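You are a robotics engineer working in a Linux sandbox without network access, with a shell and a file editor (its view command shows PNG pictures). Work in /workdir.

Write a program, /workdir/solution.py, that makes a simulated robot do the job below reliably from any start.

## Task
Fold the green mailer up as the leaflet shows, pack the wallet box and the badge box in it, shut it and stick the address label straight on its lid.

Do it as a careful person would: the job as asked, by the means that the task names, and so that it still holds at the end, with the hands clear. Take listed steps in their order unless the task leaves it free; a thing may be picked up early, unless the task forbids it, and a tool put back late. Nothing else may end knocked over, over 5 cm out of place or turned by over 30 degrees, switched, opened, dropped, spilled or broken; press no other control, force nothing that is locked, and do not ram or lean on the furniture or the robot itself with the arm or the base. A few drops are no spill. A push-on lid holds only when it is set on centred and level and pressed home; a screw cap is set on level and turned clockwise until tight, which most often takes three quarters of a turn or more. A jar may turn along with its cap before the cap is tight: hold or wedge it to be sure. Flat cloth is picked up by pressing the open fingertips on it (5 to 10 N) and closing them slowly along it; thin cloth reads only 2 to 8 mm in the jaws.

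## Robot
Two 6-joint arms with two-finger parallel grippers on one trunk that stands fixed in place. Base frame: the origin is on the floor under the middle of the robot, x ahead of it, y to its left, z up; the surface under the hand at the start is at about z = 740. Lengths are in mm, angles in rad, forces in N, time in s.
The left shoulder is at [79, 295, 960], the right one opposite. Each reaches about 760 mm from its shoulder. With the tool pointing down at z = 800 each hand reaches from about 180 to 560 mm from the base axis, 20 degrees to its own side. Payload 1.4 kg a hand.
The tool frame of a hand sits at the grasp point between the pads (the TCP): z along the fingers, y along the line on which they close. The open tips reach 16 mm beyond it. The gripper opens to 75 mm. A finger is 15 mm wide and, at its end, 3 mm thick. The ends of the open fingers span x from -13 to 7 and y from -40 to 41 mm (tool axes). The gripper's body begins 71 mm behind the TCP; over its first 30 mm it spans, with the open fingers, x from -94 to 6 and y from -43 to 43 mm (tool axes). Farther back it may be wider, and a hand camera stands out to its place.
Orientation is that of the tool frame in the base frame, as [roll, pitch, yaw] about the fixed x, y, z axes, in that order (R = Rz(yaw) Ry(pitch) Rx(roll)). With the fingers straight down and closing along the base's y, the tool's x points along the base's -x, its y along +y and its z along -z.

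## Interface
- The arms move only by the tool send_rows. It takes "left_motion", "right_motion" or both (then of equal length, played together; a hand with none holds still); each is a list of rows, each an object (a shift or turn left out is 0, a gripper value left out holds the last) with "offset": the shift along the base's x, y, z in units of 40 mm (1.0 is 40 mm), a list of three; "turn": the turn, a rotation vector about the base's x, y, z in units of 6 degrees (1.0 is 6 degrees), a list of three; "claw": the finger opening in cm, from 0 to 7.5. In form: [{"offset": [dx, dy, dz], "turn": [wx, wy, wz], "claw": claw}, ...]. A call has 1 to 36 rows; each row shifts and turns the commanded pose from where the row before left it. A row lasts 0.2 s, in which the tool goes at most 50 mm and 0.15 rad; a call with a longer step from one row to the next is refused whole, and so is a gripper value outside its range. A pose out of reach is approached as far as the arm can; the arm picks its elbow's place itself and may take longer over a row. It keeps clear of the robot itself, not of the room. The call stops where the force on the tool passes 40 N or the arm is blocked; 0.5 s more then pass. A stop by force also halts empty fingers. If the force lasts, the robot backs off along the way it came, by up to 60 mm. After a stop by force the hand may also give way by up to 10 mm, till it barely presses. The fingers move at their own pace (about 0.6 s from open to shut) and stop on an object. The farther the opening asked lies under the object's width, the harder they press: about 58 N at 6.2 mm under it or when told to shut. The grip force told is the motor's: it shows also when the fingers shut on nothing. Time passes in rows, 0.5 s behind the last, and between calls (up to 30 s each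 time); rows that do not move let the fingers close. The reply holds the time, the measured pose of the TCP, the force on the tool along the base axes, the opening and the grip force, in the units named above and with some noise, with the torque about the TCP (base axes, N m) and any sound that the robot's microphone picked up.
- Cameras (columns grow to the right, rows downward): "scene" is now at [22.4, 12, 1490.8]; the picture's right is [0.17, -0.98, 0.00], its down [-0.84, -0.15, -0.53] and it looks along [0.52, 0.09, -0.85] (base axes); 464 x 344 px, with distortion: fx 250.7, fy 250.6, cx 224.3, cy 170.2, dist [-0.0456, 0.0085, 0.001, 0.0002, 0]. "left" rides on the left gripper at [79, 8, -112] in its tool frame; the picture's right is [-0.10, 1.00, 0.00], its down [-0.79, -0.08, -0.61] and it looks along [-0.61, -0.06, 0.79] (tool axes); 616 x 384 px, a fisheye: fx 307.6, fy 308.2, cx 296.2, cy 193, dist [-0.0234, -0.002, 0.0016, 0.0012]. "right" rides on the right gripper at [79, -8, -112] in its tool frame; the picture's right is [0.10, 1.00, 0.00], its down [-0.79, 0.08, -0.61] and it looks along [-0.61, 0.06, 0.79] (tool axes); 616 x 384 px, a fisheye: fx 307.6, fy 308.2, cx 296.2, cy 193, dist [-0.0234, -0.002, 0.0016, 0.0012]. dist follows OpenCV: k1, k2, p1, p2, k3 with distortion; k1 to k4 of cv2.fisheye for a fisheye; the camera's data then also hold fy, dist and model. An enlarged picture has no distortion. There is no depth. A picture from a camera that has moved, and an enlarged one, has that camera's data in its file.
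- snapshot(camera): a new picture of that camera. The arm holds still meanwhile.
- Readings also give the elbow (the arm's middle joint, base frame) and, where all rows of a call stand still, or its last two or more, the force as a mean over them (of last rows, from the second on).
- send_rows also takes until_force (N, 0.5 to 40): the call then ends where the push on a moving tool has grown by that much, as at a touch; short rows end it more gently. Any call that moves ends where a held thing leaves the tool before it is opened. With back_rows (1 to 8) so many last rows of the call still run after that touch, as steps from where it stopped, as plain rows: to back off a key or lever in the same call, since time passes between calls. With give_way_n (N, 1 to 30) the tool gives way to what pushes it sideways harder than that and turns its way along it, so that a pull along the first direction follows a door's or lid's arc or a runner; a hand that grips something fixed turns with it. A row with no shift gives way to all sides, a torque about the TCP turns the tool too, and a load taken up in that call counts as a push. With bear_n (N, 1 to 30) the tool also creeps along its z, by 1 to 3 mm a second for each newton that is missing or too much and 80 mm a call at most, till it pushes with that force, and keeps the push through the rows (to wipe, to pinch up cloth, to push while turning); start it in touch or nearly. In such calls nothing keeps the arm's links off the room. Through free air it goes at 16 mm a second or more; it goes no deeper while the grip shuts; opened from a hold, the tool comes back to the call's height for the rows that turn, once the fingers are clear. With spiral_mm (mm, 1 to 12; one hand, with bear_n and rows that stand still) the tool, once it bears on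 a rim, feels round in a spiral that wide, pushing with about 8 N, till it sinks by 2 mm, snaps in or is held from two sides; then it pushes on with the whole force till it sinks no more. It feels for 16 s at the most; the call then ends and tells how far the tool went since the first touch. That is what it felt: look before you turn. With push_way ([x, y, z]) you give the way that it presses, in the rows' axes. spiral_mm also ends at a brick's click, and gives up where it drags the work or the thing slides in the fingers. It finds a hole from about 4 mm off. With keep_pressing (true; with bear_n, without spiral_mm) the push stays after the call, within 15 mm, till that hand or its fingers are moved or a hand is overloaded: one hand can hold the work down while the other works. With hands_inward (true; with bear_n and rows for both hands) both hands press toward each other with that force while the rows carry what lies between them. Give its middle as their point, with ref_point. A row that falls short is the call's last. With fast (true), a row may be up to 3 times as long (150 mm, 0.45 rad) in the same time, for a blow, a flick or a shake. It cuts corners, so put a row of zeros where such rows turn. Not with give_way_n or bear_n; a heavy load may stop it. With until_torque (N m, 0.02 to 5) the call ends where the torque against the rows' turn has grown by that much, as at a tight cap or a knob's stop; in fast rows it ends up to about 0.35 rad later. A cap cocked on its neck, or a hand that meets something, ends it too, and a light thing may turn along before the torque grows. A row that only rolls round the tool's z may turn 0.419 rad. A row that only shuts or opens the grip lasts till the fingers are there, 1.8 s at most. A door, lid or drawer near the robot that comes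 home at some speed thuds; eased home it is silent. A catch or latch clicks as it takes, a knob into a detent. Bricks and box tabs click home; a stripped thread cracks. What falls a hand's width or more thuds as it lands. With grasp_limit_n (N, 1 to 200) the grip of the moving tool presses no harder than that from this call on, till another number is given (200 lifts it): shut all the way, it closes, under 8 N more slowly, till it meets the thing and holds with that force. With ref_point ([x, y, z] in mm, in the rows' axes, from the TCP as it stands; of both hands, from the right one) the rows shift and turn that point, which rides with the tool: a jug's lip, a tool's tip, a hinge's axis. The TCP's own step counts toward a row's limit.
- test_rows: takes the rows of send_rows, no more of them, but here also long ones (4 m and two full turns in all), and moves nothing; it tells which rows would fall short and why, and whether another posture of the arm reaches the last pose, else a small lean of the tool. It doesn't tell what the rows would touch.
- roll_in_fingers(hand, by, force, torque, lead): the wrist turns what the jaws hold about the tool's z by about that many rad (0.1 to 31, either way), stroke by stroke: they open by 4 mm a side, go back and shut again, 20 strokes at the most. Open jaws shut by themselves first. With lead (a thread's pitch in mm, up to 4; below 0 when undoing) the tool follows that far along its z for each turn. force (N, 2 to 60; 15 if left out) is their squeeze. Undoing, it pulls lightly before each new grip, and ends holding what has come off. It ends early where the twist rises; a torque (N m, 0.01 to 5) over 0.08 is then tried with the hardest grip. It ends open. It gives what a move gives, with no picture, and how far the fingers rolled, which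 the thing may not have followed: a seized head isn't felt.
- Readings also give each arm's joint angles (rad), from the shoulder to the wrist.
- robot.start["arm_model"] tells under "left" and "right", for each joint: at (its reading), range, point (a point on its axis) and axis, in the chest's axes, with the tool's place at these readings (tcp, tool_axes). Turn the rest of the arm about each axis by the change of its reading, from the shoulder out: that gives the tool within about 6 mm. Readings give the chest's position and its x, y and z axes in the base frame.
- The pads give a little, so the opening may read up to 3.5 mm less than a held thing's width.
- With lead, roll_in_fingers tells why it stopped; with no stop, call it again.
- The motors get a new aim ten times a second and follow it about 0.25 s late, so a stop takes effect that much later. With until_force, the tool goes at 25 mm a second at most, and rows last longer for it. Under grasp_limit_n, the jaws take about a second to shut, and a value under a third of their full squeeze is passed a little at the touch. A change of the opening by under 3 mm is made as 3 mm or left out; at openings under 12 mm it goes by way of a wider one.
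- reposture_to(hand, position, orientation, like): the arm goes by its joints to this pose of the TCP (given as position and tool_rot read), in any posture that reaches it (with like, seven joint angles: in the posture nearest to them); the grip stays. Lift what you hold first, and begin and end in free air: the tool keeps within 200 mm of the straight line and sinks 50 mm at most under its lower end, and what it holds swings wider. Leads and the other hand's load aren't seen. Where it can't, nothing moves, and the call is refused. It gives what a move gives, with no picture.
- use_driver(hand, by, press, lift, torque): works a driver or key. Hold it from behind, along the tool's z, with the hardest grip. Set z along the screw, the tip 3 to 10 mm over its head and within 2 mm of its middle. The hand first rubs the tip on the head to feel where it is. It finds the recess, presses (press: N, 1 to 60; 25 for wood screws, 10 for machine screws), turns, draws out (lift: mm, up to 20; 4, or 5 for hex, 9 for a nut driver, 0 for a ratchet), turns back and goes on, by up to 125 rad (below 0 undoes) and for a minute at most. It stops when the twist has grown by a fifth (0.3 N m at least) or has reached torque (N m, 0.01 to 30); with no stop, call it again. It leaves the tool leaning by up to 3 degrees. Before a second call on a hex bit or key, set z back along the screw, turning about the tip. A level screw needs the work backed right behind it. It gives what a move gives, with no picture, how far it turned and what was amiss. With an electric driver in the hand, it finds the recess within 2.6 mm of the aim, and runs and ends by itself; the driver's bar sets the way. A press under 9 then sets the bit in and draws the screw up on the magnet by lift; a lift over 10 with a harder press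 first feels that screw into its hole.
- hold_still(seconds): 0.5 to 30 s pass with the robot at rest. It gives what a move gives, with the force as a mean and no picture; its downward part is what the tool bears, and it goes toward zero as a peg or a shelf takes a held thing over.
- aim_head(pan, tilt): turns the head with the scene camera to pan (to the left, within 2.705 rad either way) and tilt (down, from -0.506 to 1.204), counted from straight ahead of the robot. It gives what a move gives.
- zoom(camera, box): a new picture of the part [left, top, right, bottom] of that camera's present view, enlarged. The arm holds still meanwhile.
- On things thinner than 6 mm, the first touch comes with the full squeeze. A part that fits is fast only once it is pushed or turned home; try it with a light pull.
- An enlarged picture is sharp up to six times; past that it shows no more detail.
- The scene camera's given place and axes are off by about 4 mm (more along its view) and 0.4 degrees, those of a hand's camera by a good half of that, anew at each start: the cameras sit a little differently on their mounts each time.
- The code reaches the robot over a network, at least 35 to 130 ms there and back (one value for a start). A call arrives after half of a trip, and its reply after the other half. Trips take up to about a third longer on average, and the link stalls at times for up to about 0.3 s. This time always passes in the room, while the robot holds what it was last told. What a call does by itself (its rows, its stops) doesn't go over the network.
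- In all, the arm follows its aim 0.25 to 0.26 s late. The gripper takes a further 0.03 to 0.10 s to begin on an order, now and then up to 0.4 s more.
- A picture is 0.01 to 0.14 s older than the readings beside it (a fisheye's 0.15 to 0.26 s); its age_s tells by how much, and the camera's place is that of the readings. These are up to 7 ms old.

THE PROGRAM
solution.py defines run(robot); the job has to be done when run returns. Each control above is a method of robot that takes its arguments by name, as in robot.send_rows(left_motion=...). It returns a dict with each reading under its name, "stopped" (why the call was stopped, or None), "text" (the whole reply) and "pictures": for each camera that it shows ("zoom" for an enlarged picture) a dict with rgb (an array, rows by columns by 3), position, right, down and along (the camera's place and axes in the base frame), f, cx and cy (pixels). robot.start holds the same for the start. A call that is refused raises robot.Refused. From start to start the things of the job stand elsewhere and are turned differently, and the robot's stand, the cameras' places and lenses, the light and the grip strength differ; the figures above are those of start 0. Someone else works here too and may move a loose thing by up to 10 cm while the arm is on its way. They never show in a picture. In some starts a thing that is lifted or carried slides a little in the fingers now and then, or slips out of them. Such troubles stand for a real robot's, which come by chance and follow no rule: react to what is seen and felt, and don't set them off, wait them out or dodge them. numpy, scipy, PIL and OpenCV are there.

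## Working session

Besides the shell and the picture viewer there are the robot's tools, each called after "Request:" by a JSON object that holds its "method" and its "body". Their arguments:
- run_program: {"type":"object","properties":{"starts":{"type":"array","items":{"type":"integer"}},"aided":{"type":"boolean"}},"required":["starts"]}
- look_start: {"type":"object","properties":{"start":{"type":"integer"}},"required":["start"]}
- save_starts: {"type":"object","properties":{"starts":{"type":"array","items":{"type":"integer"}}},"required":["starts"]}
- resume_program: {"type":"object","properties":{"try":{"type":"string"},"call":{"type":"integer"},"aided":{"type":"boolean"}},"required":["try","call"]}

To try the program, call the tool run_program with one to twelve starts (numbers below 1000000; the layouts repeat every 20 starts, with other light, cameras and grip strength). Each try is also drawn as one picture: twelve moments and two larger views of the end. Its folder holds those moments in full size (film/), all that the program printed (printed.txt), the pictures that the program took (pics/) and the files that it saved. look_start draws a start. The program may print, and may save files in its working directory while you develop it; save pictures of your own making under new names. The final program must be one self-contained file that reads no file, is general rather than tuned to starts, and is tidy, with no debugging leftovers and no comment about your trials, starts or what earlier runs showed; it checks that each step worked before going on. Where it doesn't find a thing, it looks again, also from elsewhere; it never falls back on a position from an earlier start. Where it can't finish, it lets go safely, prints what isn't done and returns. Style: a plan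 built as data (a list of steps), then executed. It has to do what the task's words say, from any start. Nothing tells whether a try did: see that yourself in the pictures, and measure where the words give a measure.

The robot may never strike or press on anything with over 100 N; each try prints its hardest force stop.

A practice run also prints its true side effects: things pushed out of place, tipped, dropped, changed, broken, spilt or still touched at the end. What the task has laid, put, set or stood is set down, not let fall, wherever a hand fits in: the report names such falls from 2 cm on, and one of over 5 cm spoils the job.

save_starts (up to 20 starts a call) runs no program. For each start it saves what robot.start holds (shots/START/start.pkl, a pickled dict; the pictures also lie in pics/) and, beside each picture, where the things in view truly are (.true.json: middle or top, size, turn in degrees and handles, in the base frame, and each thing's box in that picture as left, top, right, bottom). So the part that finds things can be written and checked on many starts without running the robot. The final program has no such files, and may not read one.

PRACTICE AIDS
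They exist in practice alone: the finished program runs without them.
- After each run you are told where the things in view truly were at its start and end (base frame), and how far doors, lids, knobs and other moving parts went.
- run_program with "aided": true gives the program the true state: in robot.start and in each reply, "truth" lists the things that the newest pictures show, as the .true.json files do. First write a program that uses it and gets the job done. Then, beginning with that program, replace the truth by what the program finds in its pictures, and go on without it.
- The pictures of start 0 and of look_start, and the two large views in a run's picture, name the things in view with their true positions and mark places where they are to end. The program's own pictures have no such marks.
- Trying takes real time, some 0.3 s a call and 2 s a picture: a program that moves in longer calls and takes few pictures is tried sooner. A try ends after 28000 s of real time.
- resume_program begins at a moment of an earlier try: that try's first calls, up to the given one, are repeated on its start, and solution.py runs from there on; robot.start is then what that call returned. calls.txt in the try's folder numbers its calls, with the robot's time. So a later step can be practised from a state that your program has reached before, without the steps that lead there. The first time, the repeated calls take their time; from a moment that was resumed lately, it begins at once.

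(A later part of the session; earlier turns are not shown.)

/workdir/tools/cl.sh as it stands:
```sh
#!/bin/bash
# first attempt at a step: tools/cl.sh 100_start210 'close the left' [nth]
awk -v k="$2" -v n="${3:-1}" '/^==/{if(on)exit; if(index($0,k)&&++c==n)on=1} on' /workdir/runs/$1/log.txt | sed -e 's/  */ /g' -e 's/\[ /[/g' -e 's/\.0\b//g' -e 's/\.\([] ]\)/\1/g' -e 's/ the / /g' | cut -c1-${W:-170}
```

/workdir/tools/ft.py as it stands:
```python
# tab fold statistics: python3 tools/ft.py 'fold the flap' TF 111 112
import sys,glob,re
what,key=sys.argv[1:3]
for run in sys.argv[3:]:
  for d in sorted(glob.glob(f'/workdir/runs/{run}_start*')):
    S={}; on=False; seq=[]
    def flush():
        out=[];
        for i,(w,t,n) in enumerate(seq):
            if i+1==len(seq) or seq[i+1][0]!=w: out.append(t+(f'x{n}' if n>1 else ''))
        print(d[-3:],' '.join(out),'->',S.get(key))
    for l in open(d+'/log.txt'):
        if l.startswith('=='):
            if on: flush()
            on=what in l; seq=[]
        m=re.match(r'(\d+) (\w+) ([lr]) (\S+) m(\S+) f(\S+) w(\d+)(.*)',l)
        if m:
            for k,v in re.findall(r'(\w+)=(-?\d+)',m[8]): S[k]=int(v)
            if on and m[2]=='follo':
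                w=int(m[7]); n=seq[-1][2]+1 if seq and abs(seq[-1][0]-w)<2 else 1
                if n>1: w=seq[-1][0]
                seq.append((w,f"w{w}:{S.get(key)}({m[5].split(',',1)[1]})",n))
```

```bash
cd /workdir; cat dev/d_look.py; cat dev/c_sight.py
```

```text
# ---------------------------------------------------------------- looking

def cover(arm, tool, width):
    """The places and radii of balls that hide at least what an arm does."""
    points = balls(arm, tool, width)
    return np.vstack([points, points[-7:-2] + 45 * UP]), np.r_[RADII, RADII[-7:-2]] * 1.15 + 4


def without_arms(hands, view):
    """A view with the arms marked as hiding what lies behind them, and with the trunk before the table left out."""
    if hands.near is not None:
        for x, y in product((0, 60, 120), range(-600, 600, 60)):
            tile = block("tile", flat(hands.near - 32 - x, y, 0), (60, 60, 0)).corners()
            if carry(inv(view.pose), tile)[:, 2].min() > 10:
                hide(view, tile)
    for arm in hands.arms.values():
        hide(view, *cover(arm, arm.tool(), arm.width))
    return view


def lookout(hands, side, target, heading, steep, distance, width=0.0):
    """A pose in which a hand's camera looks at a target along about a heading and downward by so many degrees."""
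    arm, tools = hands.arms[side], []
    toward = unit((arm.shoulder - target) * (1, 1, 0))
    for shift, extra in sorted(product(range(0, 161, 40), (0, 10, 25, -12, -24)), key=lambda by: by[0] + 5 * abs(by[1])):
        rot = turn(UP, heading) @ turn((0, 1, 0), steep + extra + 24 - 90) @ pointing()
        sight = turn(UP, heading) @ turn((0, 1, 0), steep + extra) @ (distance, 0, 0)
        tool = holding(rot, arm.mount[:3, 3], target + shift * toward - sight)
        tools.append(raised(tool, max(0, TABLE + 60 - carry(tool, TIP)[2])))
    scores = ease(arm, np.array(tools), width, [], other=hands.filled(OTHER[side]))
    for solid in hands.solids():
        scores = np.minimum(scores, (solid.distance(balls(arm, np.array(tools), width)) - RADII).min(1) / 40)
    return tools[(scores > 0.7).argmax()] if scores.max() > 0.7 else None


def bearing(arm, point):
    return np.degrees(np.arctan2(*(point - arm.shoulder)[1::-1]))


def watch(hands, points, right):
    """A view from the head or the left hand that shows some points from above, past the right hand in some pose."""
    arm, middle, scene = hands.arms["left"], points.mean(0), hands.rig.scene
    places, radii = cover(hands.arms["right"], right, 0)

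    def merit(eye):
        clear = cdist(np.linspace(eye, points, 40).reshape(-1, 3), places) > radii
        return clear.reshape(40, len(points), -1).all((0, 2)).mean() + 0.5 * unit(eye - middle)[2]

    tools = [lookout(hands, "left", middle, bearing(arm, middle) + swing, steep, 250, 75)
             for steep in (85, 65) for swing in (0, -40, 40)]
    eyes = [(scene.pose[:3, 3], None)] + [(carry(tool, arm.mount[:3, 3]), tool) for tool in tools if tool is not None]
    tool = max(eyes, key=lambda eye: merit(eye[0]))[1]
    if tool is None:
        return scene
    hands.travel("left", tool, 75)
    return hands.rig.look("left")


def views(hands):
    """Pictures of the table: from the head, turned this way and that, and then from each hand."""
    for pan in (0, 0.3, -0.3):
        hands.rig.aim_head(pan)
        yield without_arms(hands, hands.rig.look("scene"))
    for side, arm in hands.arms.items():
        target = np.array([430, 230 * arm.sign, TABLE])
        tool = lookout(hands, side, target, bearing(arm, target), 70, 380)
        if tool is not None:
            hands.travel(side, tool)
            yield without_arms(hands, hands.rig.look(side))
            hands.draw_back(side)


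def search(hands, name, finder):
    """What a finder makes of the first picture in which it finds something."""
    for view in views(hands):
        found = finder(view)
        if found is not None:
            hands.draw_back()
            hands.rig.aim_head(0)
            return found
    raise Trouble(f"the {name} isn't to be seen")


def on_table(hands, right=-650):
    """Marks the cells of the table, up to some y on the right, that are within reach."""
    return (np.abs(XS - hands.near - 260) < 280) * ((YS < hands.left + 20) & (YS > right))[:, None]


def close_look(hands, view, solid, tint, margin=12):
    """The pose of a thing of some tint from an enlarged picture, or None if it isn't about where the solid is."""
    close = without_arms(hands, hands.rig.zoom(view, solid.corners(), margin))
    corners = carry(inv(solid.frame), solid.corners())
    place, share = match(close, Tints(close).votes(tint), corners, solid.frame)
    return place if share > 0.4 else None


def find_label(hands):
    def finder(view):
        place, score = spot_label(view, on_table(hands))
        return close_look(hands, view, block("label", place, LABEL), "white") if score > 0.3 else None

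    hands.label = search(hands, "label", finder)
    hands.things["feeder"] = block("feeder", hands.label @ pose((0, 40, -FEEDER[2])), np.add(FEEDER, (14, 14, 0)))
    hands.things["label"] = block("label", hands.label, np.add(LABEL, (10, 10, 4)), low=-6)


def find_box(hands, name):
    def finder(view):
        if "feeder" in hands.things:
            hide(view, block("feeder", hands.things["feeder"].frame, np.add(FEEDER, 16)).corners())
        place, score = spot_box(view, name, on_table(hands, -450))
        return close_look(hands, view, block(name, place, GOODS[name]), COLOURS[name]) if score > 0.3 else None

    hands.things[name] = block(name, search(hands, name, finder), GOODS[name])


def find_boxes(hands):
    for name in GOODS:
        find_box(hands, name)


def come_over(hands, name, tool, claw):
    """Bring the left hand over a box and see that this still lies where it did."""
    hands.travel("left", tool, claw)
    view, box = without_arms(hands, hands.rig.look("left")), hands.things[name]
    place, share = match(view, Tints(view).votes(COLOURS[name]), carry(inv(box.frame), box.corners()), box.frame)
    if share < 0.15 or np.linalg.norm(carry(place @ inv(box.frame), box.corners()) - box.corners(), axis=1).max() > 14:
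        raise Trouble(f"the {name} isn't where it was")
    return place @ inv(box.frame)


def find_blank(hands):
    """Find the flat blank, the edges of the table and the leaflet."""
    def finder(view):
        place = spot_blank(view)
        if place is not None:
            hands.near, hands.left = table_edges(view)
            leaflet = spot_leaflet(view, place)[0]
            hands.things["leaflet"] = block("leaflet", leaflet, (430, 120, 290))
        return place

    hands.near = None
    hands.mailer = Mailer(search(hands, "green mailer", finder))


def fixed_creases(hands, shape):
    """The creases that needn't be looked at: the latched ones, and those that a lowered lid hides."""
    return hands.latched | ({"flap", "left wing", "right wing"} if shape.angles["lid"] > 35 else set())


def look(hands, before=None, unsure=()):
    """See where the mailer lies and how it is folded: as expected, as before, or otherwise at the creases named."""
    expected = hands.mailer
    shapes = [expected]
    if before is not None and before.angles != expected.angles:
        shapes.append(before.folded({name: expected.angles[name] for name in hands.latched}))
    corners = np.vstack([solid.corners() for shape in shapes + [expected.folded({name: angle}) for name in unsure for angle in (0, 45, 90)]
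                         for solid in shape.solids()])

    def finder(view, margin=35, shifts=tuple(product((-60, 0, 60), (-60, 0, 60), (-0.3, 0, 0.3)))):
        close = hands.rig.zoom(view, corners, margin)
        if expected.angles["lid"] < 35:
            hide(close, hands.things["leaflet"].corners())
        misfit, mailer = min((Fit(close, shape, unsure, fixed_creases(hands, shape)).best(shifts) for shape in shapes),
                             key=lambda fit: fit[0])
        return mailer if misfit < (0.06 if mailer.angles["lid"] > 35 and len(shifts) > 1 else 0.03) else None

    hands.mailer = finder(hands.rig.scene, 8, [(0, 0, 0)]) or search(hands, "green mailer", finder)


def look_at_lid(hands):
    """From above a lid that is ajar looks shut, so look at it from the side."""
    m, fits = hands.mailer, []
    shapes = [m.folded({"lid": lid, "flap": flap}) for lid, flap in ((46, 74), (53, 58), (80, 95))]
    corners = np.vstack([solid.corners() for lid in (30, 90) for solid in m.folded({"lid": lid}).solids()])
    for swing, side in product((10, 30, 50), SIDES):
        heading = yaw_of(m.place) + 90 + (90 - swing) * WAY[side]
        tool = lookout(hands, side, m.at("base", 0, 0, WALL + 25), heading, 18, 250)
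        if tool is not None:
            hands.travel(side, tool)
            close = hands.rig.zoom(hands.rig.look(side), corners)
            fits += [Fit(close, shape, ("lid",), set(PANELS) - {"lid"}).best([(0, 0, 0)]) for shape in shapes]
            hands.draw_back(side)
            misfit, seen = min(fits, key=lambda fit: fit[0])
            if misfit < 0.02 + 0.01 * len(fits) / len(shapes):
                lid, flap = min(seen.angles["lid"], 90), seen.angles["flap"]
                hands.mailer = m.folded({"lid": lid, "flap": 95 if lid > 61 else min(flap, 74)})
                return
    raise Trouble("the lid can't be made out")


def look_for_box(hands, name):
    """See whether a box lies in the mailer, or else where it does lie."""
    m, size = hands.mailer, GOODS[name]
    if m.angles["left outer wall"] > 80:
        mouth = block("mouth", m.place, (146, 98, WALL), WALL).corners()
        close = hands.rig.zoom(hands.rig.scene, mouth, 25)
        hide(close, mouth)
        if (getattr(Tints(close), COLOURS[name]) * close.hidden).sum() / close.hidden.sum() > 0.3 * size[0] * size[1] / (146 * 98):
            hands.floor += size[2]
            del hands.things[name]
            return
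    find_box(hands, name)


def look_for_label(hands):
    """See whether the label lies on the lid, or else where it does lie."""
    if hands.pinch is None:
        place = close_look(hands, hands.rig.scene, block("label", hands.mailer.place @ ON_LID, LABEL), "white", 25)
        if place is None:
            find_label(hands)
        else:
            hands.label = place


# Each sighting: how far the camera is swung round the blank, how steeply it looks down, and from how far.
TOUR = ((0, 62, 270), (-70, 55, 230), (-35, 85, 240), (35, 45, 230), (80, 70, 230), (30, 88, 210), (0, 45, 200))


def calibrate(hands):
    """Look at the flat blank from many sides, to learn where the hands and the cameras truly are."""
    rig = hands.rig
    scene = rig.look("scene")
    close = rig.zoom(scene, carry(hands.mailer.place, rim(OUTLINE)[0]))
    from_head = sight_blank(close, hands.mailer.place, 2)
    if from_head is None:
        raise Trouble("the outline of the blank can't be made out")
    calibration = Calibration(rig, level(close.pose @ inv(from_head[0])))
    for side, arm in rig.arms.items():
        middle, count = carry(calibration.blank, (0, 40, 0)), 0
        for swing, steep, distance in TOUR:
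            tool = lookout(hands, side, middle, bearing(arm, middle) + swing * arm.sign, steep, distance)
            if tool is not None:
                hands.travel(side, tool)
                count += calibration.add(side, rig.look(side))
        hands.draw_back(side)
        if count < 3:
            raise Trouble(f"the {side} hand's camera doesn't see enough of the blank")
    hands.mailer = Mailer(calibration.blank)
    rig.head_error = inv(scene.told) @ calibration.blank @ from_head[0] @ inv(close.pose) @ scene.pose
    rig.look("scene")


# ---------------------------------------------------------------- seeing how the mailer is folded

HINGES = list(PANELS)[1:]


def panel_faces(name):
    """The faces of a panel, anticlockwise from outside, and whether each is green: cut edges and slots aren't."""
    outline = PANELS[name][1]
    creases = [(at[:2], out[:2]) for other, (parent, _, at, out) in PANELS.items() if parent and name in (other, parent)]
    faces = [([(*p, CARD) for p in outline], 1), ([(*p, 0) for p in outline[::-1]], 1)]
    if name == "base":
        faces += [([(x + a, b, CARD + 0.1) for a, b in ((-2, -9), (2, -9), (2, 8), (-2, 8))], 0) for x in (-77, 77)]
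    for a, b in zip(outline, np.roll(outline, -1, 0)):
        creased = any(abs((a - at) @ out) + abs((b - at) @ out) < 3 for at, out in creases)
        faces.append(([(*a, 0), (*b, 0), (*b, CARD), (*a, CARD)], int(creased)))
    return [(list(PANELS).index(name), corners + corners[-1:] * (8 - len(corners)), green) for corners, green in faces]


OWNERS, CORNERS, GREEN = map(np.array, zip(*[face for name in PANELS for face in panel_faces(name)]))


def ramp(value, low, high):
    return np.clip((value - low) / (high - low), 0, 1).astype(np.float32)


class Tints:
    """For each pixel, how surely it shows green card, something yellow, dark or white, or the wooden table."""

    def __init__(self, view):
        image, self.known = cv2.GaussianBlur(view.rgb.astype(np.float32), (0, 0), 0.5), view.hidden == 0
        total = image.sum(-1) + 15
        lead = (image[..., 1] - image[..., ::2].max(-1)) / total
        full = np.median(lead[lead > 0.04]) if (lead > 0.04).any() else 0.12
        self.green = ramp(lead / max(full, 0.08), 0.1, 0.7)
        warm = (lead < 0.01) & (image[..., 0] - image[..., 2] > 0.045 * total) & (total > 200)
        ratio = (image + 5) / ((np.median(image[warm], 0) if warm.any() else np.array([180, 160, 125])) + 5)
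        cool, light = np.log(ratio[..., 2] / ratio[..., 0]), ratio.mean(-1)
        self.yellow = ramp(-cool, 0.35, 0.65) * ramp(light, 0.25, 0.4)
        self.dark = ramp(light, 0.8, 0.45) * ramp(cool - np.minimum(light - 0.4, 0), 0.05, 0.2) * (1 - self.green)
        self.white = ramp(light, 0.7, 0.95) * ramp(cool, 0.12, 0.24) * (1 - self.green)
        self.wood = np.clip(1 - self.green - self.yellow - self.dark - self.white, 0, 1) * ramp(light, 0.25, 0.4)

    def votes(self, tint):
        """For each pixel: 1 for the tint, -1 for card or table, 0 for what is hidden or may be print."""
        return (getattr(self, tint) - self.wood - self.green * (tint != "green")) * self.known


def closed(mask, size):
    return cv2.morphologyEx(mask, cv2.MORPH_CLOSE, cv2.getStructuringElement(cv2.MORPH_ELLIPSE, (size, size)))


def opened(mask, size):
    return 1 - closed(1 - mask, size)


def draw(view, mailer):
    """Where an enlarged picture would show the mailer's green."""
    frames = inv(view.pose) @ np.array([mailer.frames[name] for name in PANELS])
    corners = carry(frames[OWNERS], CORNERS)
    normals = np.cross(corners[:, 1] - corners[:, 0], corners[:, 2] - corners[:, 1])
    offsets = (normals * corners[:, 0]).sum(1)
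    at = corners[..., :2] / corners[..., 2:] * view.focal + view.centre
    size = view.rgb.shape[1::-1]
    low, high = np.clip(at.min(1), 0, size).astype(int), np.clip(at.max(1) + 2, 0, size).astype(int)
    u, v = [((np.arange(n) - c) / f).astype(np.float32) for n, c, f in zip(size, view.centre, view.focal)]
    nearness, green = np.zeros((2, *size[::-1]), np.float32)
    for i in np.flatnonzero((offsets < 0) & (high > low).all(1)):
        (left, top), (right, bottom) = low[i], high[i]
        inside = np.zeros((bottom - top, right - left), np.uint8)
        cv2.fillConvexPoly(inside, np.round((at[i] - low[i]) * 16).astype(np.int32), 1, shift=4)
        a, b, c = (normals[i] / offsets[i]).tolist()
        near = np.minimum(a * u[left:right] + (b * v[top:bottom, None] + c), 1 / corners[i, :, 2].min(), dtype=np.float32)
        shown = (inside > 0) & (near > nearness[top:bottom, left:right])
        np.copyto(nearness[top:bottom, left:right], near, where=shown)
        np.copyto(green[top:bottom, left:right], GREEN[i], where=shown)
    return green


class Fit:
    """Matches the mailer's model to an enlarged picture. A state is x, y, yaw and the angle of each crease.

    Where the picture is marked, the leaflet is behind the mailer: white isn't card there, and green may be print."""

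    STEPS = np.r_[0.6, 0.6, 0.25, [0.5 if name in ("back wall", "lid") else 1.0 for name in HINGES]]
    LEAST = np.array([-4 if "wall" in name else -24 for name in HINGES])

    def __init__(self, view, expected, unsure, latched):
        tints = Tints(view)
        others = closed(opened(np.clip(2 * (tints.yellow + tints.dark + tints.white * tints.known), 0, 1), 5), 15)
        self.view, self.seen, self.bare = view, tints.green, 1 - cv2.dilate(others, np.ones((3, 3)))
        self.floor = -tints.known.astype(np.float32)
        self.expected = np.r_[expected.place[:2, 3], yaw_of(expected.place), [expected.angles[name] for name in HINGES]]
        self.spread = np.r_[200, 200, 60, [50 if name in unsure else 4 for name in HINGES]]
        self.loose = [3 + i for i, name in enumerate(HINGES) if name not in latched]
        # The outside of the lid is printed, so only its outline counts once it shows.
        self.grain = 15 if expected.angles["lid"] > 45 else 1
        self.seen = closed(self.seen, self.grain)

    def drawn(self, state):
        green = draw(self.view, self.mailer(state))
        return closed(green, self.grain) if self.grain > 1 else green

    @staticmethod
    def mailer(state):
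        return Mailer(flat(*state[:3]), dict(zip(HINGES, state[3:])))

    def wrong(self, drawn, blur):
        return cv2.GaussianBlur(np.maximum(drawn - self.seen, self.floor) * self.bare, (0, 0), blur)

    def misfit(self, state, blur):
        every = max(1, int(blur))
        return self.wrong(self.drawn(state), blur)[::every, ::every].ravel() * every * 0.45

    def cost(self, state):
        wrong = self.misfit(state, 1.0)
        return wrong @ wrong + 8 * np.log1p(((state - self.expected) / self.spread) ** 2 / 8).sum()

    def refine(self, state, free, blurs):
        state = state.copy()
        for blur in blurs:
            probes = np.diag(self.STEPS * blur)[free]
            jac = np.array([(self.misfit(state + d, blur) - self.misfit(state - d, blur)) / (2 * d.sum()) for d in probes])
            for _ in range(3):
                off = ((state - self.expected) / self.spread)[free]
                pull = 1 / (1 + off**2 / 8) / self.spread[free] ** 2
                change = np.linalg.solve(jac @ jac.T + np.diag(pull + 0.1 / probes.sum(1) ** 2),
                                         -jac @ self.misfit(state, blur) - pull * off * self.spread[free])
                state[free] += change
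                state[3:] = state[3:].clip(self.LEAST, 145)
        return state

    def sweep(self, state, index):
        """The best state that differs from this one in a single crease."""
        angles = np.r_[state[index], np.arange(self.LEAST[index - 3] // 6 * 6 + 6, 125, 3.0)]
        return min((np.r_[state[:index], angle, state[index + 1:]] for angle in angles), key=self.cost)

    def best(self, shifts):
        """How badly the best state fits, and its mailer; shifts (x, y and rad) tell where to begin."""
        place, unsure = [0, 1, 2], [i for i in self.loose if self.spread[i] > 10]
        guesses = [self.expected + np.r_[x, y, np.degrees(yaw), np.zeros(len(HINGES))] for x, y, yaw in shifts]
        state = min((self.refine(guess, place, (12, 6, 3)) for guess in guesses), key=self.cost)
        for swept in (unsure, unsure, self.loose):
            for index in swept:
                state = self.sweep(state, index)
            state = min(state, self.refine(state, place + self.loose, (3, 1.5)), key=self.cost)
        drawn = self.drawn(state)
        wrong = self.wrong(drawn, 1.5) * cv2.dilate(drawn, np.ones((13, 13)))
        return (wrong**2).sum() / ((drawn * self.bare).sum() + 1), self.mailer(state)
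```

```bash
cd /workdir; python3 tools/ft.py 'fold the left wing' LLW 112 | cut -c1-190 | head -5; python3 tools/ft.py 'fold the right wing' RLW 112 | cut -c1-190 | head -5; grep -nE '^==|^SEEN|^LID|PRINT|DRAG' runs/112_start609/log.txt | tail -22 | cut -c1-150; tools/cl.sh 112_start609 'stand the front wall' 1 | cut -c1-140
```

```text
602 w10:21(4,-2)x2 w14:29(0,-2) w28:47(-2,-4) w42:77(0,-4) w45:132(-1,0)x2 w39:149(-3,-1) -> 94
603 w10:23(3,2)x2 w14:34(2,1) w28:48(1,0) w42:69(0,1) w45:94(-1,-1) w42:127(-1,1) w39:145(-1,1) -> 92
604 w10:24(4,2)x2 w14:33(1,2) w28:53(2,1) w42:73(1,2) w45:127(-1,-2)x2 w39:146(0,1) -> 94
605 w10:25(3,3)x2 w14:32(0,3) w28:51(0,2) w42:73(-1,0) w44:128(-2,-2)x2 w38:147(-3,-1) -> 93
606 w10:27(4,3)x2 w14:33(-1,3) w28:47(0,3) w42:74(2,0) w45:96(2,-3) w42:125(-4,-4) w39:145(-4,-1) -> 92
602 w10:20(3,1)x2 w14:29(-1,1) w27:50(2,1) w42:73(4,0) w45:93(3,-2) w42:122(-1,-2) w39:143(-3,-1) -> 98
603 w10:11(0,4)x2 w14:22(-1,4) w28:38(-3,0) w42:78(0,0) w45:108(0,-2) w42:139(-2,0) w39:151(-1,1) -> 95
604 w10:20(2,-2)x2 w14:30(-1,-2) w28:47(0,-3) w42:72(3,-3) w46:94(6,-2) w43:121(1,-3) w40:142(-1,0) -> 97
605 w10:22(4,3)x2 w14:32(1,3) w28:50(2,2) w42:72(5,1) w46:93(3,0) w43:126(-3,-2) w41:142(0,0) -> 93
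606 w10:13(1,7)x2 w14:24(-1,7) w28:52(2,5) w42:75(0,5) w45:100(0,1) w42:133(-2,1) w39:152(-5,2) -> 94
114:SEEN LW=24(27) [342.  20.] -63 [348.0, 18.0, 742.0] -64.0 fit 2,2
115:== 175 stand the back wall up t0 cpu46
116:  DRAG to [320.  60.] -75
131:SEEN  [325.  54.] -73 [331.0, 52.0, 742.0] -73.0 fit 2
137:SEEN BW=70? LW=-4 [323.  53.] -72 [330.0, 51.0, 742.0] -73.0 fit 2,2
138:== 200 stand the back wall up t0 cpu66
144:SEEN BW=79? [320.  52.] -73 [326.0, 51.0, 742.0] -74.0 fit 2,2
145:== 211 stand the front wall up t0 cpu77
146:  DRAG to [420.  15.] -100
161:SEEN BW=74? [399.  24.] -86 [404.0, 22.0, 741.0] -87.0 fit 2
162:  DRAG to [420.  15.] -100
173:SEEN  [409.  18.] -94 [415.0, 15.0, 742.0] -95.0 fit 2
174:  DRAG to [420.  15.] -100
189:SEEN  [417.  18.] -98 [423.0, 15.0, 742.0] -99.0 fit 2
195:SEEN FW=64? LFE=-3 [421.  18.] -99 [427.0, 15.0, 742.0] -100.0 fit 3,3
196:== 262 stand the front wall up t0 cpu113
202:SEEN RFE=-6 [425.  16.] -98 [431.0, 13.0, 742.0] -99.0 fit 3,3
203:== 275 stand the front wall up t0 cpu122
210:SEEN RFE=-0 [427.  16.] -97 [433.0, 13.0, 742.0] -98.0 fit 3,3
211:== 287 stand the front wall up t0 cpu132
218:SEEN  [428.  16.] -97 [434.0, 13.0, 742.0] -98.0 fit 3,3
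219:PRINT STOPPED 4 tries to stand the front wall up have failed
== 211 stand front wall up t0 cpu77
 DRAG to [420 15] -100
 need slide mailer 1.09
 need slide mailer 1.5
213 bear l -119,-30,1 m4,5,2 f1,0,-7 w0 M=[327,51,742]-74
215 bear r 114,-31,2 m1,6,2 f-1,0,-9 w0 RBE=-1
216 pull l -50,120,-1 m1,-5,4 f1,2,-4 w0 LLW=-3 M=[404,22,741]-87
216 pull r 161,10,2 m-5,0,1 f1,1,-6 w0 
217 follo l -50,120,-1 m1,-5,4 f1,2,-4 w0 
217 follo r 161,10,2 m-5,0,2 f1,1,-6 w0 
218 follo l -49,119,0 m0,-5,3 f1,1,-3 w0 
218 follo r 161,10,2 m-5,0,2 f0,1,-6 w0 
219 follo l -49,120,0 m0,-5,3 f1,0,-2 w0 
219 follo r 161,10,2 m-5,0,2 f0,1,-6 w0 
220 follo l -49,119,0 m-1,-4,3 f1,0,-2 w0 
220 follo r 160,10,2 m-4,0,1 f-1,2,-6 w0 
SEEN BW=74? [399 24] -86 [404, 22, 741] -87 fit 2
 DRAG to [420 15] -100
 need slide mailer 1.23
 need slide mailer 1.5
227 bear l -116,-29,0 m1,4,3 f1,0,-6 w0 BW=75 FW=25 L=0 M=[404,22,742]-87
229 bear r 112,-28,3 m3,3,0 f1,0,-8 w0 RBE=-1
230 pull l -107,25,0 m0,-2,3 f1,3,-4 w0 LLW=-3 M=[415,15,741]-95
230 pull r 115,-34,3 m1,4,0 f-1,-2,-6 w0 
231 follo l -107,25,0 m0,-2,3 f1,3,-4 w0 
231 follo r 115,-34,3 m1,4,0 f-1,-2,-6 w0 
232 follo l -106,25,0 m-1,-2,3 f1,2,-4 w0 
232 follo r 115,-34,3 m1,3,0 f0,-2,-6 w0 
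SEEN [409 18] -94 [415, 15, 742] -95 fit 2
 DRAG to [420 15] -100
 need slide mailer 1.5
 need slide mailer 1.5
239 bear l -114,-29,-1 m-1,4,4 f1,0,-6 w0 BW=75 FW=25 M=[415,15,742]-95
241 bear r 115,-27,3 m0,2,0 f0,0,-8 w0 RBE=-1
242 pull l -117,-4,-1 m2,2,4 f0,3,-5 w0 M=[422,15,742]-98
242 pull r 110,-28,3 m4,3,0 f-2,0,-8 w0 
243 follo l -117,-4,-1 m2,2,4 f0,3,-5 w0 
243 follo r 110,-28,3 m4,3,0 f-2,0,-8 w0 
244 follo l -117,-2,-1 m2,0,4 f0,3,-4 w0 M=[423,15,742]-99
244 follo r 110,-28,3 m4,2,0 f-2,0,-8 w0 
245 follo l -116,-2,-1 m2,-1,4 f1,3,-4 w0 
245 follo r 110,-27,3 m4,2,0 f-1,0,-8 w0 
246 follo l -116,1,0 m1,-3,3 f1,3,-3 w0 
246 follo r 110,-27,3 m4,2,0 f-1,1,-7 w0 
SEEN [417 18] -98 [423, 15, 742] -99 fit 2
 need swing front wall up 0.71
253 bear r 166,-4,2 m-1,4,2 f0,-1,-24 w66 BW=75 RLW=0
256 swing l -99,-33,25 m2,0,4 f1,2,-2 w2 FW=134 LBE=-1 LFE=-16 M=[427,15,744]-100 RFE=-2 ROW=1 t1
258 swing l -136,-57,75 m-1,-4,-3 f-1,0,1 w30 LFE=-3 LOW=0 M=[427,15,742]-100 RFE=-1 RIW=0 RLW=0 t0
260 clear r 156,-3,46 m2,-3,0 f0,0,1 w66 BW=75 FW=79
SEEN FW=64? LFE=-3 [421 18] -99 [427, 15, 742] -100 fit 3,3
```

```bash
cd /workdir; cat dev/e_fold.py
```

```text
# ---------------------------------------------------------------- folding

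def reach_of(panel):
    """How far a panel reaches from its crease."""
    _, outline, at, out = PANELS[panel]
    return ((outline - at[:2]) @ out[:2]).max()


class Straddle:
    """The jaws set across a crease. Places are given outward from the crease and above the table."""

    def __init__(self, mailer, panel, station, lean, face):
        _, _, at, out = PANELS[panel]
        along = np.cross(out, UP)
        self.rot = mailer.place[:3, :3] @ turn(out, lean) @ pointing(face=face * along)
        self.foot, self.out = carry(mailer.place, at * (1, 1, 0) + station * np.abs(along)), mailer.way(out)
        self.inner, self.reach = -np.sign(self.rot[:, 1] @ self.out), reach_of(panel)

    def tool(self, outward, height, roll, width):
        """The pose with the inner fingertip at a place and the hand rolled inward by so many degrees."""
        rot = turn(np.cross(self.out, UP), roll) @ self.rot
        place = self.foot + outward * self.out + (height + 5.5 * abs(rot[2, 0])) * UP
        return holding(rot, TIP + (0, self.inner * width / 2, 0), place)


def straddles(hands, side, panel, stations, path, shapes=None, touched=(*PANELS, "table"), other=None):
    """The ways to set the jaws across a crease, each with its ease, the best first."""
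    ways = [Straddle(hands.mailer, panel, station, lean, face)
            for station in stations for lean in range(-50, 51, 10) for face in (1, -1)]
    tools, widths = np.array([[mark.tool for mark in path(way)] for way in ways]), [m.claw for m in path(ways[0])]
    scores = hands.rate(side, tools, widths, shapes, touched, other)
    merit = np.minimum(scores, 1.1) + [-0.6 * way.rot[2, 2] for way in ways]
    return [(merit[i], scores[i], ways[i]) for i in np.argsort(-merit)]


BEHIND = 7


def crease_path(way, roll):
    return [Mark(way.tool(-BEHIND, CARD + up, r, 70), 70) for up, r in ((30, 6), (0, -2), (0, roll / 2), (0, roll), (30, roll))]


def crease(hands, side, way, roll, spare):
    """Press behind the crease with one fingertip, feel for the panel's edge with the other and roll it up.

    A first short stroke lifts the edge off the table. The jaws are to span the panel and so much to spare."""
    rig, arm, behind = hands.rig, hands.arms[side], BEHIND
    wide, tight = min(way.reach + 18, 75), way.reach - 12

    def set_at(tilt, width, claw=None, rows=1, force=20):
        tool = way.tool(-behind, CARD, tilt, width)
        return Mark(tool, claw, -min(force, strongest(arm, tool)) * UP - 0.1 * force * way.out, rows)

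    def set_down():
        rig.move({side: [way.tool(-behind, CARD + 8, 6, wide)]}, step=12)
        rig.settle(side, 2.5, 2)
        rig.move({side: [set_at(6, wide, rows=2, force=3), set_at(6, wide, rows=4)]}, step=8)

    def catches(tilt):
        rig.move({side: [set_at(tilt + 2, wide, wide, 3), set_at(tilt, wide, rows=2),
                         set_at(tilt, way.reach + 5, tight, 9)]}, slips=1, grasp_limit_n=5)
        return arm.width > tight + 3

    def roll_up(tilt, angle, seconds):
        rig.move({side: [set_at(r, arm.width) for r in np.linspace(tilt, angle, 5)]}, step=7, slips=1, grasp_limit_n=6)
        kept = arm.width > tight + 5
        rig.wait(seconds if kept else 0.5)
        rig.move({side: [Mark(arm.aim, 75, 0.6 * arm.wanted), set_at(angle, 75, rows=2, force=0)]
                  + [Mark(way.tool(-behind, CARD + 8, r, wide), wide) for r in np.linspace(angle, 6, 4)]}, step=15, slips=1)
        return kept

    hands.travel(side, way.tool(-behind, CARD + 28, 6, wide), wide)
    tilt = 3.5
    for angle, seconds in ((20, 2), (roll, 9), (roll, 9)):
        set_down()
        tilt = next((tilt for tilt in np.arange(tilt, -6, -1.5) if catches(tilt)), None)
        if tilt is None or not catches(tilt - 2):
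            raise Trouble("the fingertip doesn't find the edge of the card")
        astray = arm.width - way.reach - spare
        if roll_up(tilt - 2, angle, seconds) and angle == roll:
            return
        behind -= np.clip(0.8 * astray, -4, 4)
        tilt -= angle == roll


def lift_edge(hands, panel, stations, roll, spare=4):
    """Bend a flat panel up far enough for a finger to get under it. The outer fingertip has to stay on the table."""
    options, roll = [], roll - 0.5 * max(hands.mailer.angles[panel], 0)
    for side in SIDES:
        for merit, score, way in straddles(hands, side, panel, stations, lambda way: crease_path(way, roll))[:12]:
            force = np.mean([strongest(hands.arms[side], mark.tool).clip(0, 22) for mark in crease_path(way, roll)[1:4:2]])
            inside = (way.foot[0] + 70 * way.out[0] - hands.near - 10) / 20
            options.append((merit + force / 11 + min(inside, 1), min(score, inside, (force - 12) / 8), side, way))
    _, score, side, way = max(options, key=lambda option: option[0])
    hands.need(score, f"get under the {panel}")
    hands.draw_back(OTHER[side])
    crease(hands, side, way, roll, spare)
    hands.rig.move({side: [way.tool(-BEHIND, 45, 6, 75)]})
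    hands.mailer = hands.mailer.folded({panel: 0.5 * (roll + hands.mailer.angles[panel])})


def push(hands, side, stages, spots, what, seconds=9, back=1, width=0):
    """One hand holds the base down while the other pushes through the stages, waits, and goes part of the way back."""
    holder, shapes = OTHER[side], [stage.mailer for stage in stages]
    tools, score = hands.lay_out(side, stages)
    hold, room = hands.find_hold(holder, spots, shapes, filling(hands.arms[side], tools), width)
    if room < 0.8:
        hold, room = hands.find_hold(holder, spots, shapes, np.array([[*stage.tip, 25] for stage in stages]), width)
        tools, score = hands.lay_out(side, stages, filling(hands.arms[holder], hold.tool, width))
    hands.need(min(score, room), what)
    hold_down(hands, holder, hold)
    hands.travel(side, tools[0])
    hands.rig.move({side: [Mark(tool, force=1.5 * stage.way) for tool, stage in zip(tools[1:-back], stages[1:])]}, step=9)
    hands.rig.wait(seconds)
    hands.rig.move({side: list(tools[-back:])}, step=15)
    hands.mailer = stages[-1].mailer


def on_panel(mailer, angles, panel, x, y, off=0.0, **more):
    """The stage in which the fingertips push on a panel's outer face, or stand off from it."""
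    shape = mailer.folded(angles)
    return Stage(shape.at(panel, x, y, -off), shape.way(UP, panel), shape, **more)


def hold_down(hands, side, hold):
    """Press the mailer down with a hand, unless it does so there already."""
    arm = hands.arms[side]
    pressing = np.linalg.norm(arm.wanted) > 5
    if not pressing or np.linalg.norm(gap(arm.aim, hold.tool)) > 0.01:
        if pressing:
            hands.let_go(side)
        if ease(arm, raised(hold.tool, 25)[None], hold.claw, [], other=hands.filled(OTHER[side]))[0] < 1:
            hands.draw_back(OTHER[side])
        hands.press(side, hold)


# For each wall: the tab by which it is swung, where that is pinched, the slants to try, and the push per 100 degrees.
SWINGS = {"back wall": ("wing", (96, 168), np.arange(-15, 46, 7.5), 2.4),
          "front wall": ("front ear", (98, -84), -np.arange(15, 61, 7.5), 2.4)}


def plan_swing(hands, side, wall, end):
    """The best way in which a hand goes to a tab, swings the wall over to an angle and back, and leaves."""
    m, way = hands.mailer, WAY[side]
    tab, (x, y), slants, _ = SWINGS[wall]
    tab, start, fingers = f"{side} {tab}", max(m.angles[wall], 5), turn(UP, way * slants) @ (-way, 0, 0)
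    grasps = np.concatenate([hand((way * x, y, CARD / 2), fingers, face * np.cross(fingers, UP)) for face in (1, -1)])
    shapes = [m.folded({wall: a, "lid": 0, tab: 0}) for a in np.r_[np.linspace(start, end, 8), 0.8 * end, 0.6 * end]]
    steep = max(m.angles[tab] - 22, 0) * (start < 30)
    bends = [(first, middle, last) for first in (20 + steep / 2 if start < 30 else m.angles[tab]) + np.array([0, 10, 20])
             for middle in (0, -10) + (10,) * (wall == "back wall") for last in (-10, -20, -30)]
    swings = np.concatenate([
        np.stack([shape.folded({tab: np.interp(shape.angles[wall], (start, 88, 142), bend)}).frames[tab] @ grasps
                  for shape in shapes], 1) for bend in bends])
    rots, spot = swings[:, :1, :3, :3], m.at(tab, way * x, y)
    lowest = spot[2] - np.abs(rots[..., 2, :2]) @ (5.5, 20.5)
    astride = holding(rots, TIP, spot + np.maximum(TABLE + 3 - lowest, 0)[..., None] * UP)
    outside = pose(38 * unit(np.tan(np.radians(steep)) * UP - unit(rots[..., 2] * (1, 1, 0)))) @ astride
    paths = np.concatenate([raised(outside, 25), outside, astride, swings, swings[:, -1:] @ pose((0, 0, -55))], 1)
    scores = np.minimum(hands.rate(side, paths[:, :2], 36), hands.rate(
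        side, paths[:, 1:], [36, 36] + [0] * 10 + [30], [m, m, *shapes, shapes[-1]], (tab, PANELS[tab][0])))
    best = (np.minimum(scores, 1.1) - np.linspace(0, 0.05, len(scores))).argmax()
    return scores[best], paths[best], shapes


def swing_wall(hands, wall):
    """Pinch a tab that stands off the table and swing its wall far over, so that it springs back to nearly upright."""
    tab, (x, y) = SWINGS[wall][:2]
    sides = [side for side in SIDES if hands.mailer.at(f"{side} {tab}", WAY[side] * x, y)[2] > TABLE + 7] or ["left"]
    for end in (142, 134, 125, 105, 80):
        score, path, shapes, side = max(((*plan_swing(hands, side, wall, end), side) for side in sides), key=lambda plan: plan[0])
        if score > 0.5:
            break
    hold, room = hands.find_hold(OTHER[side], on_side_wall(-WAY[side]), shapes, filling(hands.arms[side], path), 66)
    hands.need(min(score, room, (end - 70) / 72, (end - hands.mailer.angles[wall] / 0.6) / 25), f"swing the {wall} up")
    hold_down(hands, OTHER[side], hold)
    hands.travel(side, path[0], claw=36)
    lifts = [Mark(tool, force=(0.5 + SWINGS[wall][3] * shape.angles[wall] / 100) * shape.way(UP, wall))
             for tool, shape in zip(path[4:-3], shapes[1:])]
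    hands.rig.move({side: [path[1], path[2], Mark(path[3], 0, rows=5), *lifts]}, step=9, grasp_limit_n=45)
    hands.rig.wait(10)
    hands.rig.move({side: [*path[-3:-1], Mark(path[-2], 30, rows=3), path[-1]]}, step=12)
    hands.mailer = shapes[-1]


def on_side_wall(way):
    return [(way * x, y) for x, y in ((165, 0), (175, 0), (187, 0))]


def fold_ear(hands, side, end):
    m, ear, way, sign = hands.mailer, f"{side} {end} ear", WAY[side], -1 if end == "front" else 1
    start = m.angles[ear]
    steps = [(start, 18), (start, 2)] + [(a, 0) for a in (30, 60, 85, 105, 125) if a > start + 10] + [(105, 4), (75, 18)]
    reached = np.maximum.accumulate([a for a, _ in steps])
    wall = f"{end} wall"
    stages = [on_panel(m, {ear: a, wall: m.angles[wall] - np.interp(a, (85, 125), (0, 6))}, ear,
                       way * 116, sign * np.interp(far, (30, 85, 125), (67, 72, 67)), off)
              for (a, off), far in zip(steps, reached)]
    spots = [(-way * x, y) for x in (25, 45, 5) for y in (0, -20, 20)]
    push(hands, side, stages, spots, f"fold the {ear}", back=2)


def bear_on_ears(hands, side, *ends):
    """Lay the fingers' edges on one or both ears of a side and draw them down and toward the middle.

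    That stands their walls upright, which brings the ears' tops below the fold of the side walls."""
    m, way, both = hands.mailer, WAY[side], len(ends) > 1
    ears = {f"{side} {end} ear": -1 if end == "front" else 1 for end in ends}
    upright = {f"{end} wall": 92 for end in ends} | {ear: max(m.angles[ear], 84) for ear in ears}
    shapes = [m.folded({f"{side} wing": -10})] * 3 + [m.folded(upright | {f"{side} wing": -20})] * 2
    spots = np.array([[shape.at(ear, way * 109, sign * 103.4) for ear, sign in ears.items()] for shape in shapes])
    widths = (np.linalg.norm(spots[:, -1] - spots[:, 0], axis=1) - (6, 6, 6, 8, 20)).clip(0, 75)
    onward = (0, 0, 0, 1, 4) if both else -sum(ears.values()) * np.array([0, 0, 1, 3, 9])
    places = spots.mean(1) + m.way(np.c_[np.zeros(5), onward, (22, 0, 0, 0, -3)])
    leans = [(45, 1, (-12, 0, 7.5)), (35, 1, (-7, 0, 13))] + [(lean, face, TIP) for lean in (0, 15) for face in (1, -1)]
    paths = np.array([holding(m.place[:3, :3] @ turn((0, 1, 0), way * lean) @ pointing(face=(-way * face, 0, 0)),
                              edge, places) for lean, face, edge in leans])
    scores = hands.rate(side, paths, widths, shapes, tuple(ears), hands.filled(OTHER[side]))
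    best = (np.minimum(scores, 0.8) - np.linspace(0, 0.2, len(leans))).argmax()
    hands.need(scores[best], "stand the walls up")
    forces = np.minimum((5, 14, 14, 14) if both else (4, 9, 9, 7), strongest(hands.arms[side], paths[best, -1]))
    hands.travel(side, paths[best, 0], widths[0])
    hands.rig.settle(side, 3, 2)
    hands.rig.move({side: [Mark(tool, width, -force * UP, 4, True)
                           for tool, width, force in zip(paths[best, 1:], widths[1:], forces)]}, step=6, slips=2, grasp_limit_n=30)
    hands.mailer = shapes[-1].folded({f"{side} wing": m.angles[f"{side} wing"]})


def tip_wall(hands, end):
    """Folding its ears leaves a wall leaning back, by the friction in its crease. Tip it upright once."""
    bear_on_ears(hands, "right", end)
    hands.rig.wait(3)
    hands.let_go("right", 35)
    hands.mailer = hands.mailer.folded({f"{end} wall": 80})


# The way of the jaws that close a side. Each mark holds the inner fingertip's place (outward from the outer wall's
# crease and above the table), the hand's tilt, the opening, and the push downward and inward.
# The fingertip doesn't slide on the card under load, so it keeps its distance from the crease that is to fold.
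WALL_UNDER = [(140, 16, 50, 0, 0, 0), (127, 7, 50, 0, 0, 0), (108, 7, 50, 0, 0, 0), (104, 20, 50, 0, 0, 0),
              (97, 39, 50, 0, 0, 0), (79, 67, 48, 10, 0, 0), (48, 91, 46, 20, 0, 0.5), (4, 103, 44, 20, 0, 1),
              (50, 90, 46, 20, 0, 0)]
WALL_BEHIND = [(90, 58, 48, 20, 0, 0), (66, 40, 50, 20, 0, 0), (48, 61, 48, 30, 0, 0.5), (22, 75, 46, 44, 0, 1)]
# Pushed close above the wall's top and drawn away from it, it is this that folds, and not the inner wall.
WALL_OVER = [(-8, 77, 46, 50, 0, 2), (-18, 76, 44, 52, 1, 3.5), (-27, 73, 40, 54, 2.5, 3), (-35, 68, 35, 56, 3, 2),
             (-42, 62, 30, 58, 3.5, 0.5), (-39, 69, 33, 56, 2, 0)]
# The flat of the finger folds the wall's top as far as it goes; its spring then drives the tab down into the slot.
WALL_IRON = [(-30, 67, 45, 46, 1, 2), (-21, 61, 55, 39, 2, 2), (-21, 56, 55, 39, 6, 2), (-21, 50, 55, 39, 18, 2),
             (-22, 48, 55, 41, 22, 1)]
WALL_DOWN = [(-28, 52, 35, 37, 2, 2), (-33, 40, 10, 35, 2, 1), (-33, 28, 0, 35, 3, 0), (-22, 22, 0, 24, 2, 0),
             (-14, 18, 0, 16, 2, 0), (-8.5, 14, 0, 0, 3, 0)]
WALL_AGAIN = [(-11, 13, 0, 14, 1, 0), (-8.5, 12, 0, 0, 3, 0)]
WALL_UP = [(-14, 13, 0, 16, 0, 0), (-25, 24, 0, 27, 0, 1), (-35, 46, 12, 38, 0, 2), (-37, 63, 32, 46, 0, 2)]
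WALL_OFF = [(-22, 58, 55, 41, 0, 0), (-22, 74, 55, 58, 0, 0), (8, 105, 50, 58, 0, 0)]


def wall_marks(way, path, hardest=0):
    return [Mark(way.tool(x, z, -tilt, width or 10), width, -min(down, hardest) * UP - inward * way.out,
                 1 + 2 * bool(down), bool(width)) for x, z, tilt, width, down, inward in path]


def side_walls(side):
    return [f"{side} {name}" for name in ("outer wall", "wall top", "inner wall")]


def closed_side(side):
    return (*side_walls(side), f"{side} front ear", f"{side} back ear")


def tuck_ears(hands, side):
    """Push both ears of a side far in with the open fingers, or they would jam the rising wall."""
    m, way, ears = hands.mailer, WAY[side], [f"{side} front ear", f"{side} back ear"]
    start = min(m.angles[ear] for ear in ears)
    moments = [(start, start - 25, 30), (start, start - 15, 0), (90, 90, 0), (115, 115, 0), (140, 140, 0), (90, 80, 0), (85, 70, 30)]
    shapes = [m.folded(dict.fromkeys(ears, angle)) for angle, _, _ in moments]
    ends = np.array([[m.folded({ear: angle}).at(ear, way * 114, y, -4) + height * UP for ear, y in zip(ears, (-72, 72))]
                     for _, angle, height in moments])
    widths = np.linalg.norm(ends[:, 1] - ends[:, 0], axis=1).clip(30, 55) - 2
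    paths = np.array([holding(m.place[:3, :3] @ turn((1, 0, 0), slant) @ turn((0, 1, 0), way * lean)
                              @ pointing(face=(way * face, 0, 0)), TIP, ends.mean(1))
                      for slant in (0, 6) for lean, face in ((46, 1), (40, 1), (35, -1), (45, -1), (25, -1))])
    scores = hands.rate(side, paths, widths, shapes, ears, hands.filled(OTHER[side]))
    best = (np.minimum(scores, 0.8) - np.linspace(0, 0.1, len(paths))).argmax()
    hands.need(scores[best], f"push the {side} ears in")
    marks = [Mark(tool, width, m.way((-way * push, 0, 0)), gradual=True)
             for tool, width, push in zip(paths[best], widths, (0, 0, 1, 2, 3, 0, 0))]
    hands.travel(side, marks[0].tool, widths[0])
    hands.rig.move({side: marks[1:5]}, step=8, grasp_limit_n=25)
    hands.rig.wait(9)
    hands.rig.move({side: marks[5:]}, step=8)
    hands.mailer = shapes[-1]


def on_wall_top(mailer, side):
    """Poses that bear on the top of a closed side wall: with the fingers' sloping edge, and then with their tips."""
    way = WAY[side]
    leans = [(45, 1, (-12, 0, 7.5)), (35, 1, (-7, 0, 13))] + [(lean, face, TIP) for lean in (15, 0) for face in (1, -1)]
    return np.array([holding(mailer.place[:3, :3] @ turn(UP, yaw) @ turn((0, 1, 0), way * lean)
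                             @ pointing(face=(-way * face, 0, 0)), edge, mailer.at("base", way * 78, -7, 62))
                     for lean, face, edge in leans for yaw in (0, -25, 25)])


def wall_hold(hands, side, other):
    """The best pose in which to bear on a closed side wall, and its ease."""
    tools = on_wall_top(hands.mailer, side)
    scores = hands.rate(side, np.stack([raised(tools, 25), tools], 1), 0, touched=closed_side(side), other=other)
    best = (np.minimum(scores, 0.8) - np.linspace(0, 0.2, len(scores))).argmax()
    return Mark(tools[best], 0), scores[best]


def squared(side):
    return dict.fromkeys((*closed_side(side), "front wall", "back wall"), 89)


def close_side(hands, side):
    """Close a side, which is done when its tab has clicked. A wall that stays upright only lacks a push on its top."""
    rig, rise = hands.rig, hands.mailer.angles[f"{side} outer wall"]
    if rise < 35:
        rig.heard = ""
    elif rise > 80 and "click" not in rig.heard:
        hold, room = wall_hold(hands, side, None)
        hands.need(room, f"press on the {side} wall")
        hands.draw_back(OTHER[side])
        hands.press(side, hold, 15)
        hands.let_go(side)
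    try:
        if "click" not in rig.heard:
            roll_wall(hands, side)
    finally:
        if "click" in rig.heard:
            hands.mailer = hands.mailer.folded(squared(side))
            hands.latched |= set(squared(side))


def roll_wall(hands, side):
    """Raise a side wall, fold it over the ears and squeeze it till its tab clicks into the floor."""
    m, rig, holder, walls = hands.mailer, hands.rig, OTHER[side], side_walls(side)
    flat_yet = bool(m.angles[walls[0]] < 35)
    rise = WALL_UNDER * flat_yet + WALL_BEHIND + WALL_OVER
    shut, whole = m.folded(squared(side) | {f"{side} wing": -15}), rise + WALL_IRON + WALL_DOWN + WALL_OFF
    spots = [(-WAY[side] * x, y) for x in (25, 10, 40, 55) for y in (0, -20, 20)]
    shapes, options = [m] * (len(rise) - 7) + [shut] * (len(whole) - len(rise) + 7), []
    second = m.angles[f"{holder} outer wall"] > 80
    for _, score, way in straddles(hands, side, walls[0], (0, -10, 10), lambda way: wall_marks(way, whole),
                                      shapes, (*closed_side(side), "table", "base"))[:8]:
        marks = wall_marks(way, whole[len(rise) - 8:])
        filled = np.vstack([filling(hands.arms[side], *mark[:2]) for mark in marks])
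        hold, room = wall_hold(hands, holder, filled) if second else hands.find_hold(holder, spots, [m], filled)
        hardest = 1.1 * strongest(hands.arms[side], wall_marks(way, WALL_IRON)[-1].tool)
        options.append((min(score, room, (hardest - 14) / 7, 0.9), -len(options), way, hardest, hold))
        if options[-1][0] >= 0.9:
            break
    score, _, way, hardest, hold = max(options, key=lambda option: option[:2])
    hands.need(score, f"close the {side} side")

    def go(path, step=6):
        rig.move({side: wall_marks(way, path, hardest)}, step=step, slips=5, grasp_limit_n=30)

    hands.draw_back(side)
    hands.press(holder, hold, 17 if second else 24)
    if second and flat_yet and min(m.angles[ear] for ear in closed_side(side)[3:]) < 83:
        tuck_ears(hands, side)
    hands.travel(side, *wall_marks(way, rise)[0][:2])
    go(rise[1:], 8)
    if not second:
        hands.mailer = m.folded(dict(zip(walls, (90, 40, 45))))
        hands.let_go(holder)
        bear_on_ears(hands, holder, "front", "back")
    go(WALL_IRON)
    for _ in range(3):
        if "click" in rig.heard:
            break
        rig.wait(9)
        go(WALL_DOWN + 2 * WALL_AGAIN + WALL_UP + WALL_IRON)
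    go(WALL_OFF, 10)
    hands.mailer = hands.mailer.folded(dict(zip(walls, (55, 50, 65))))
```

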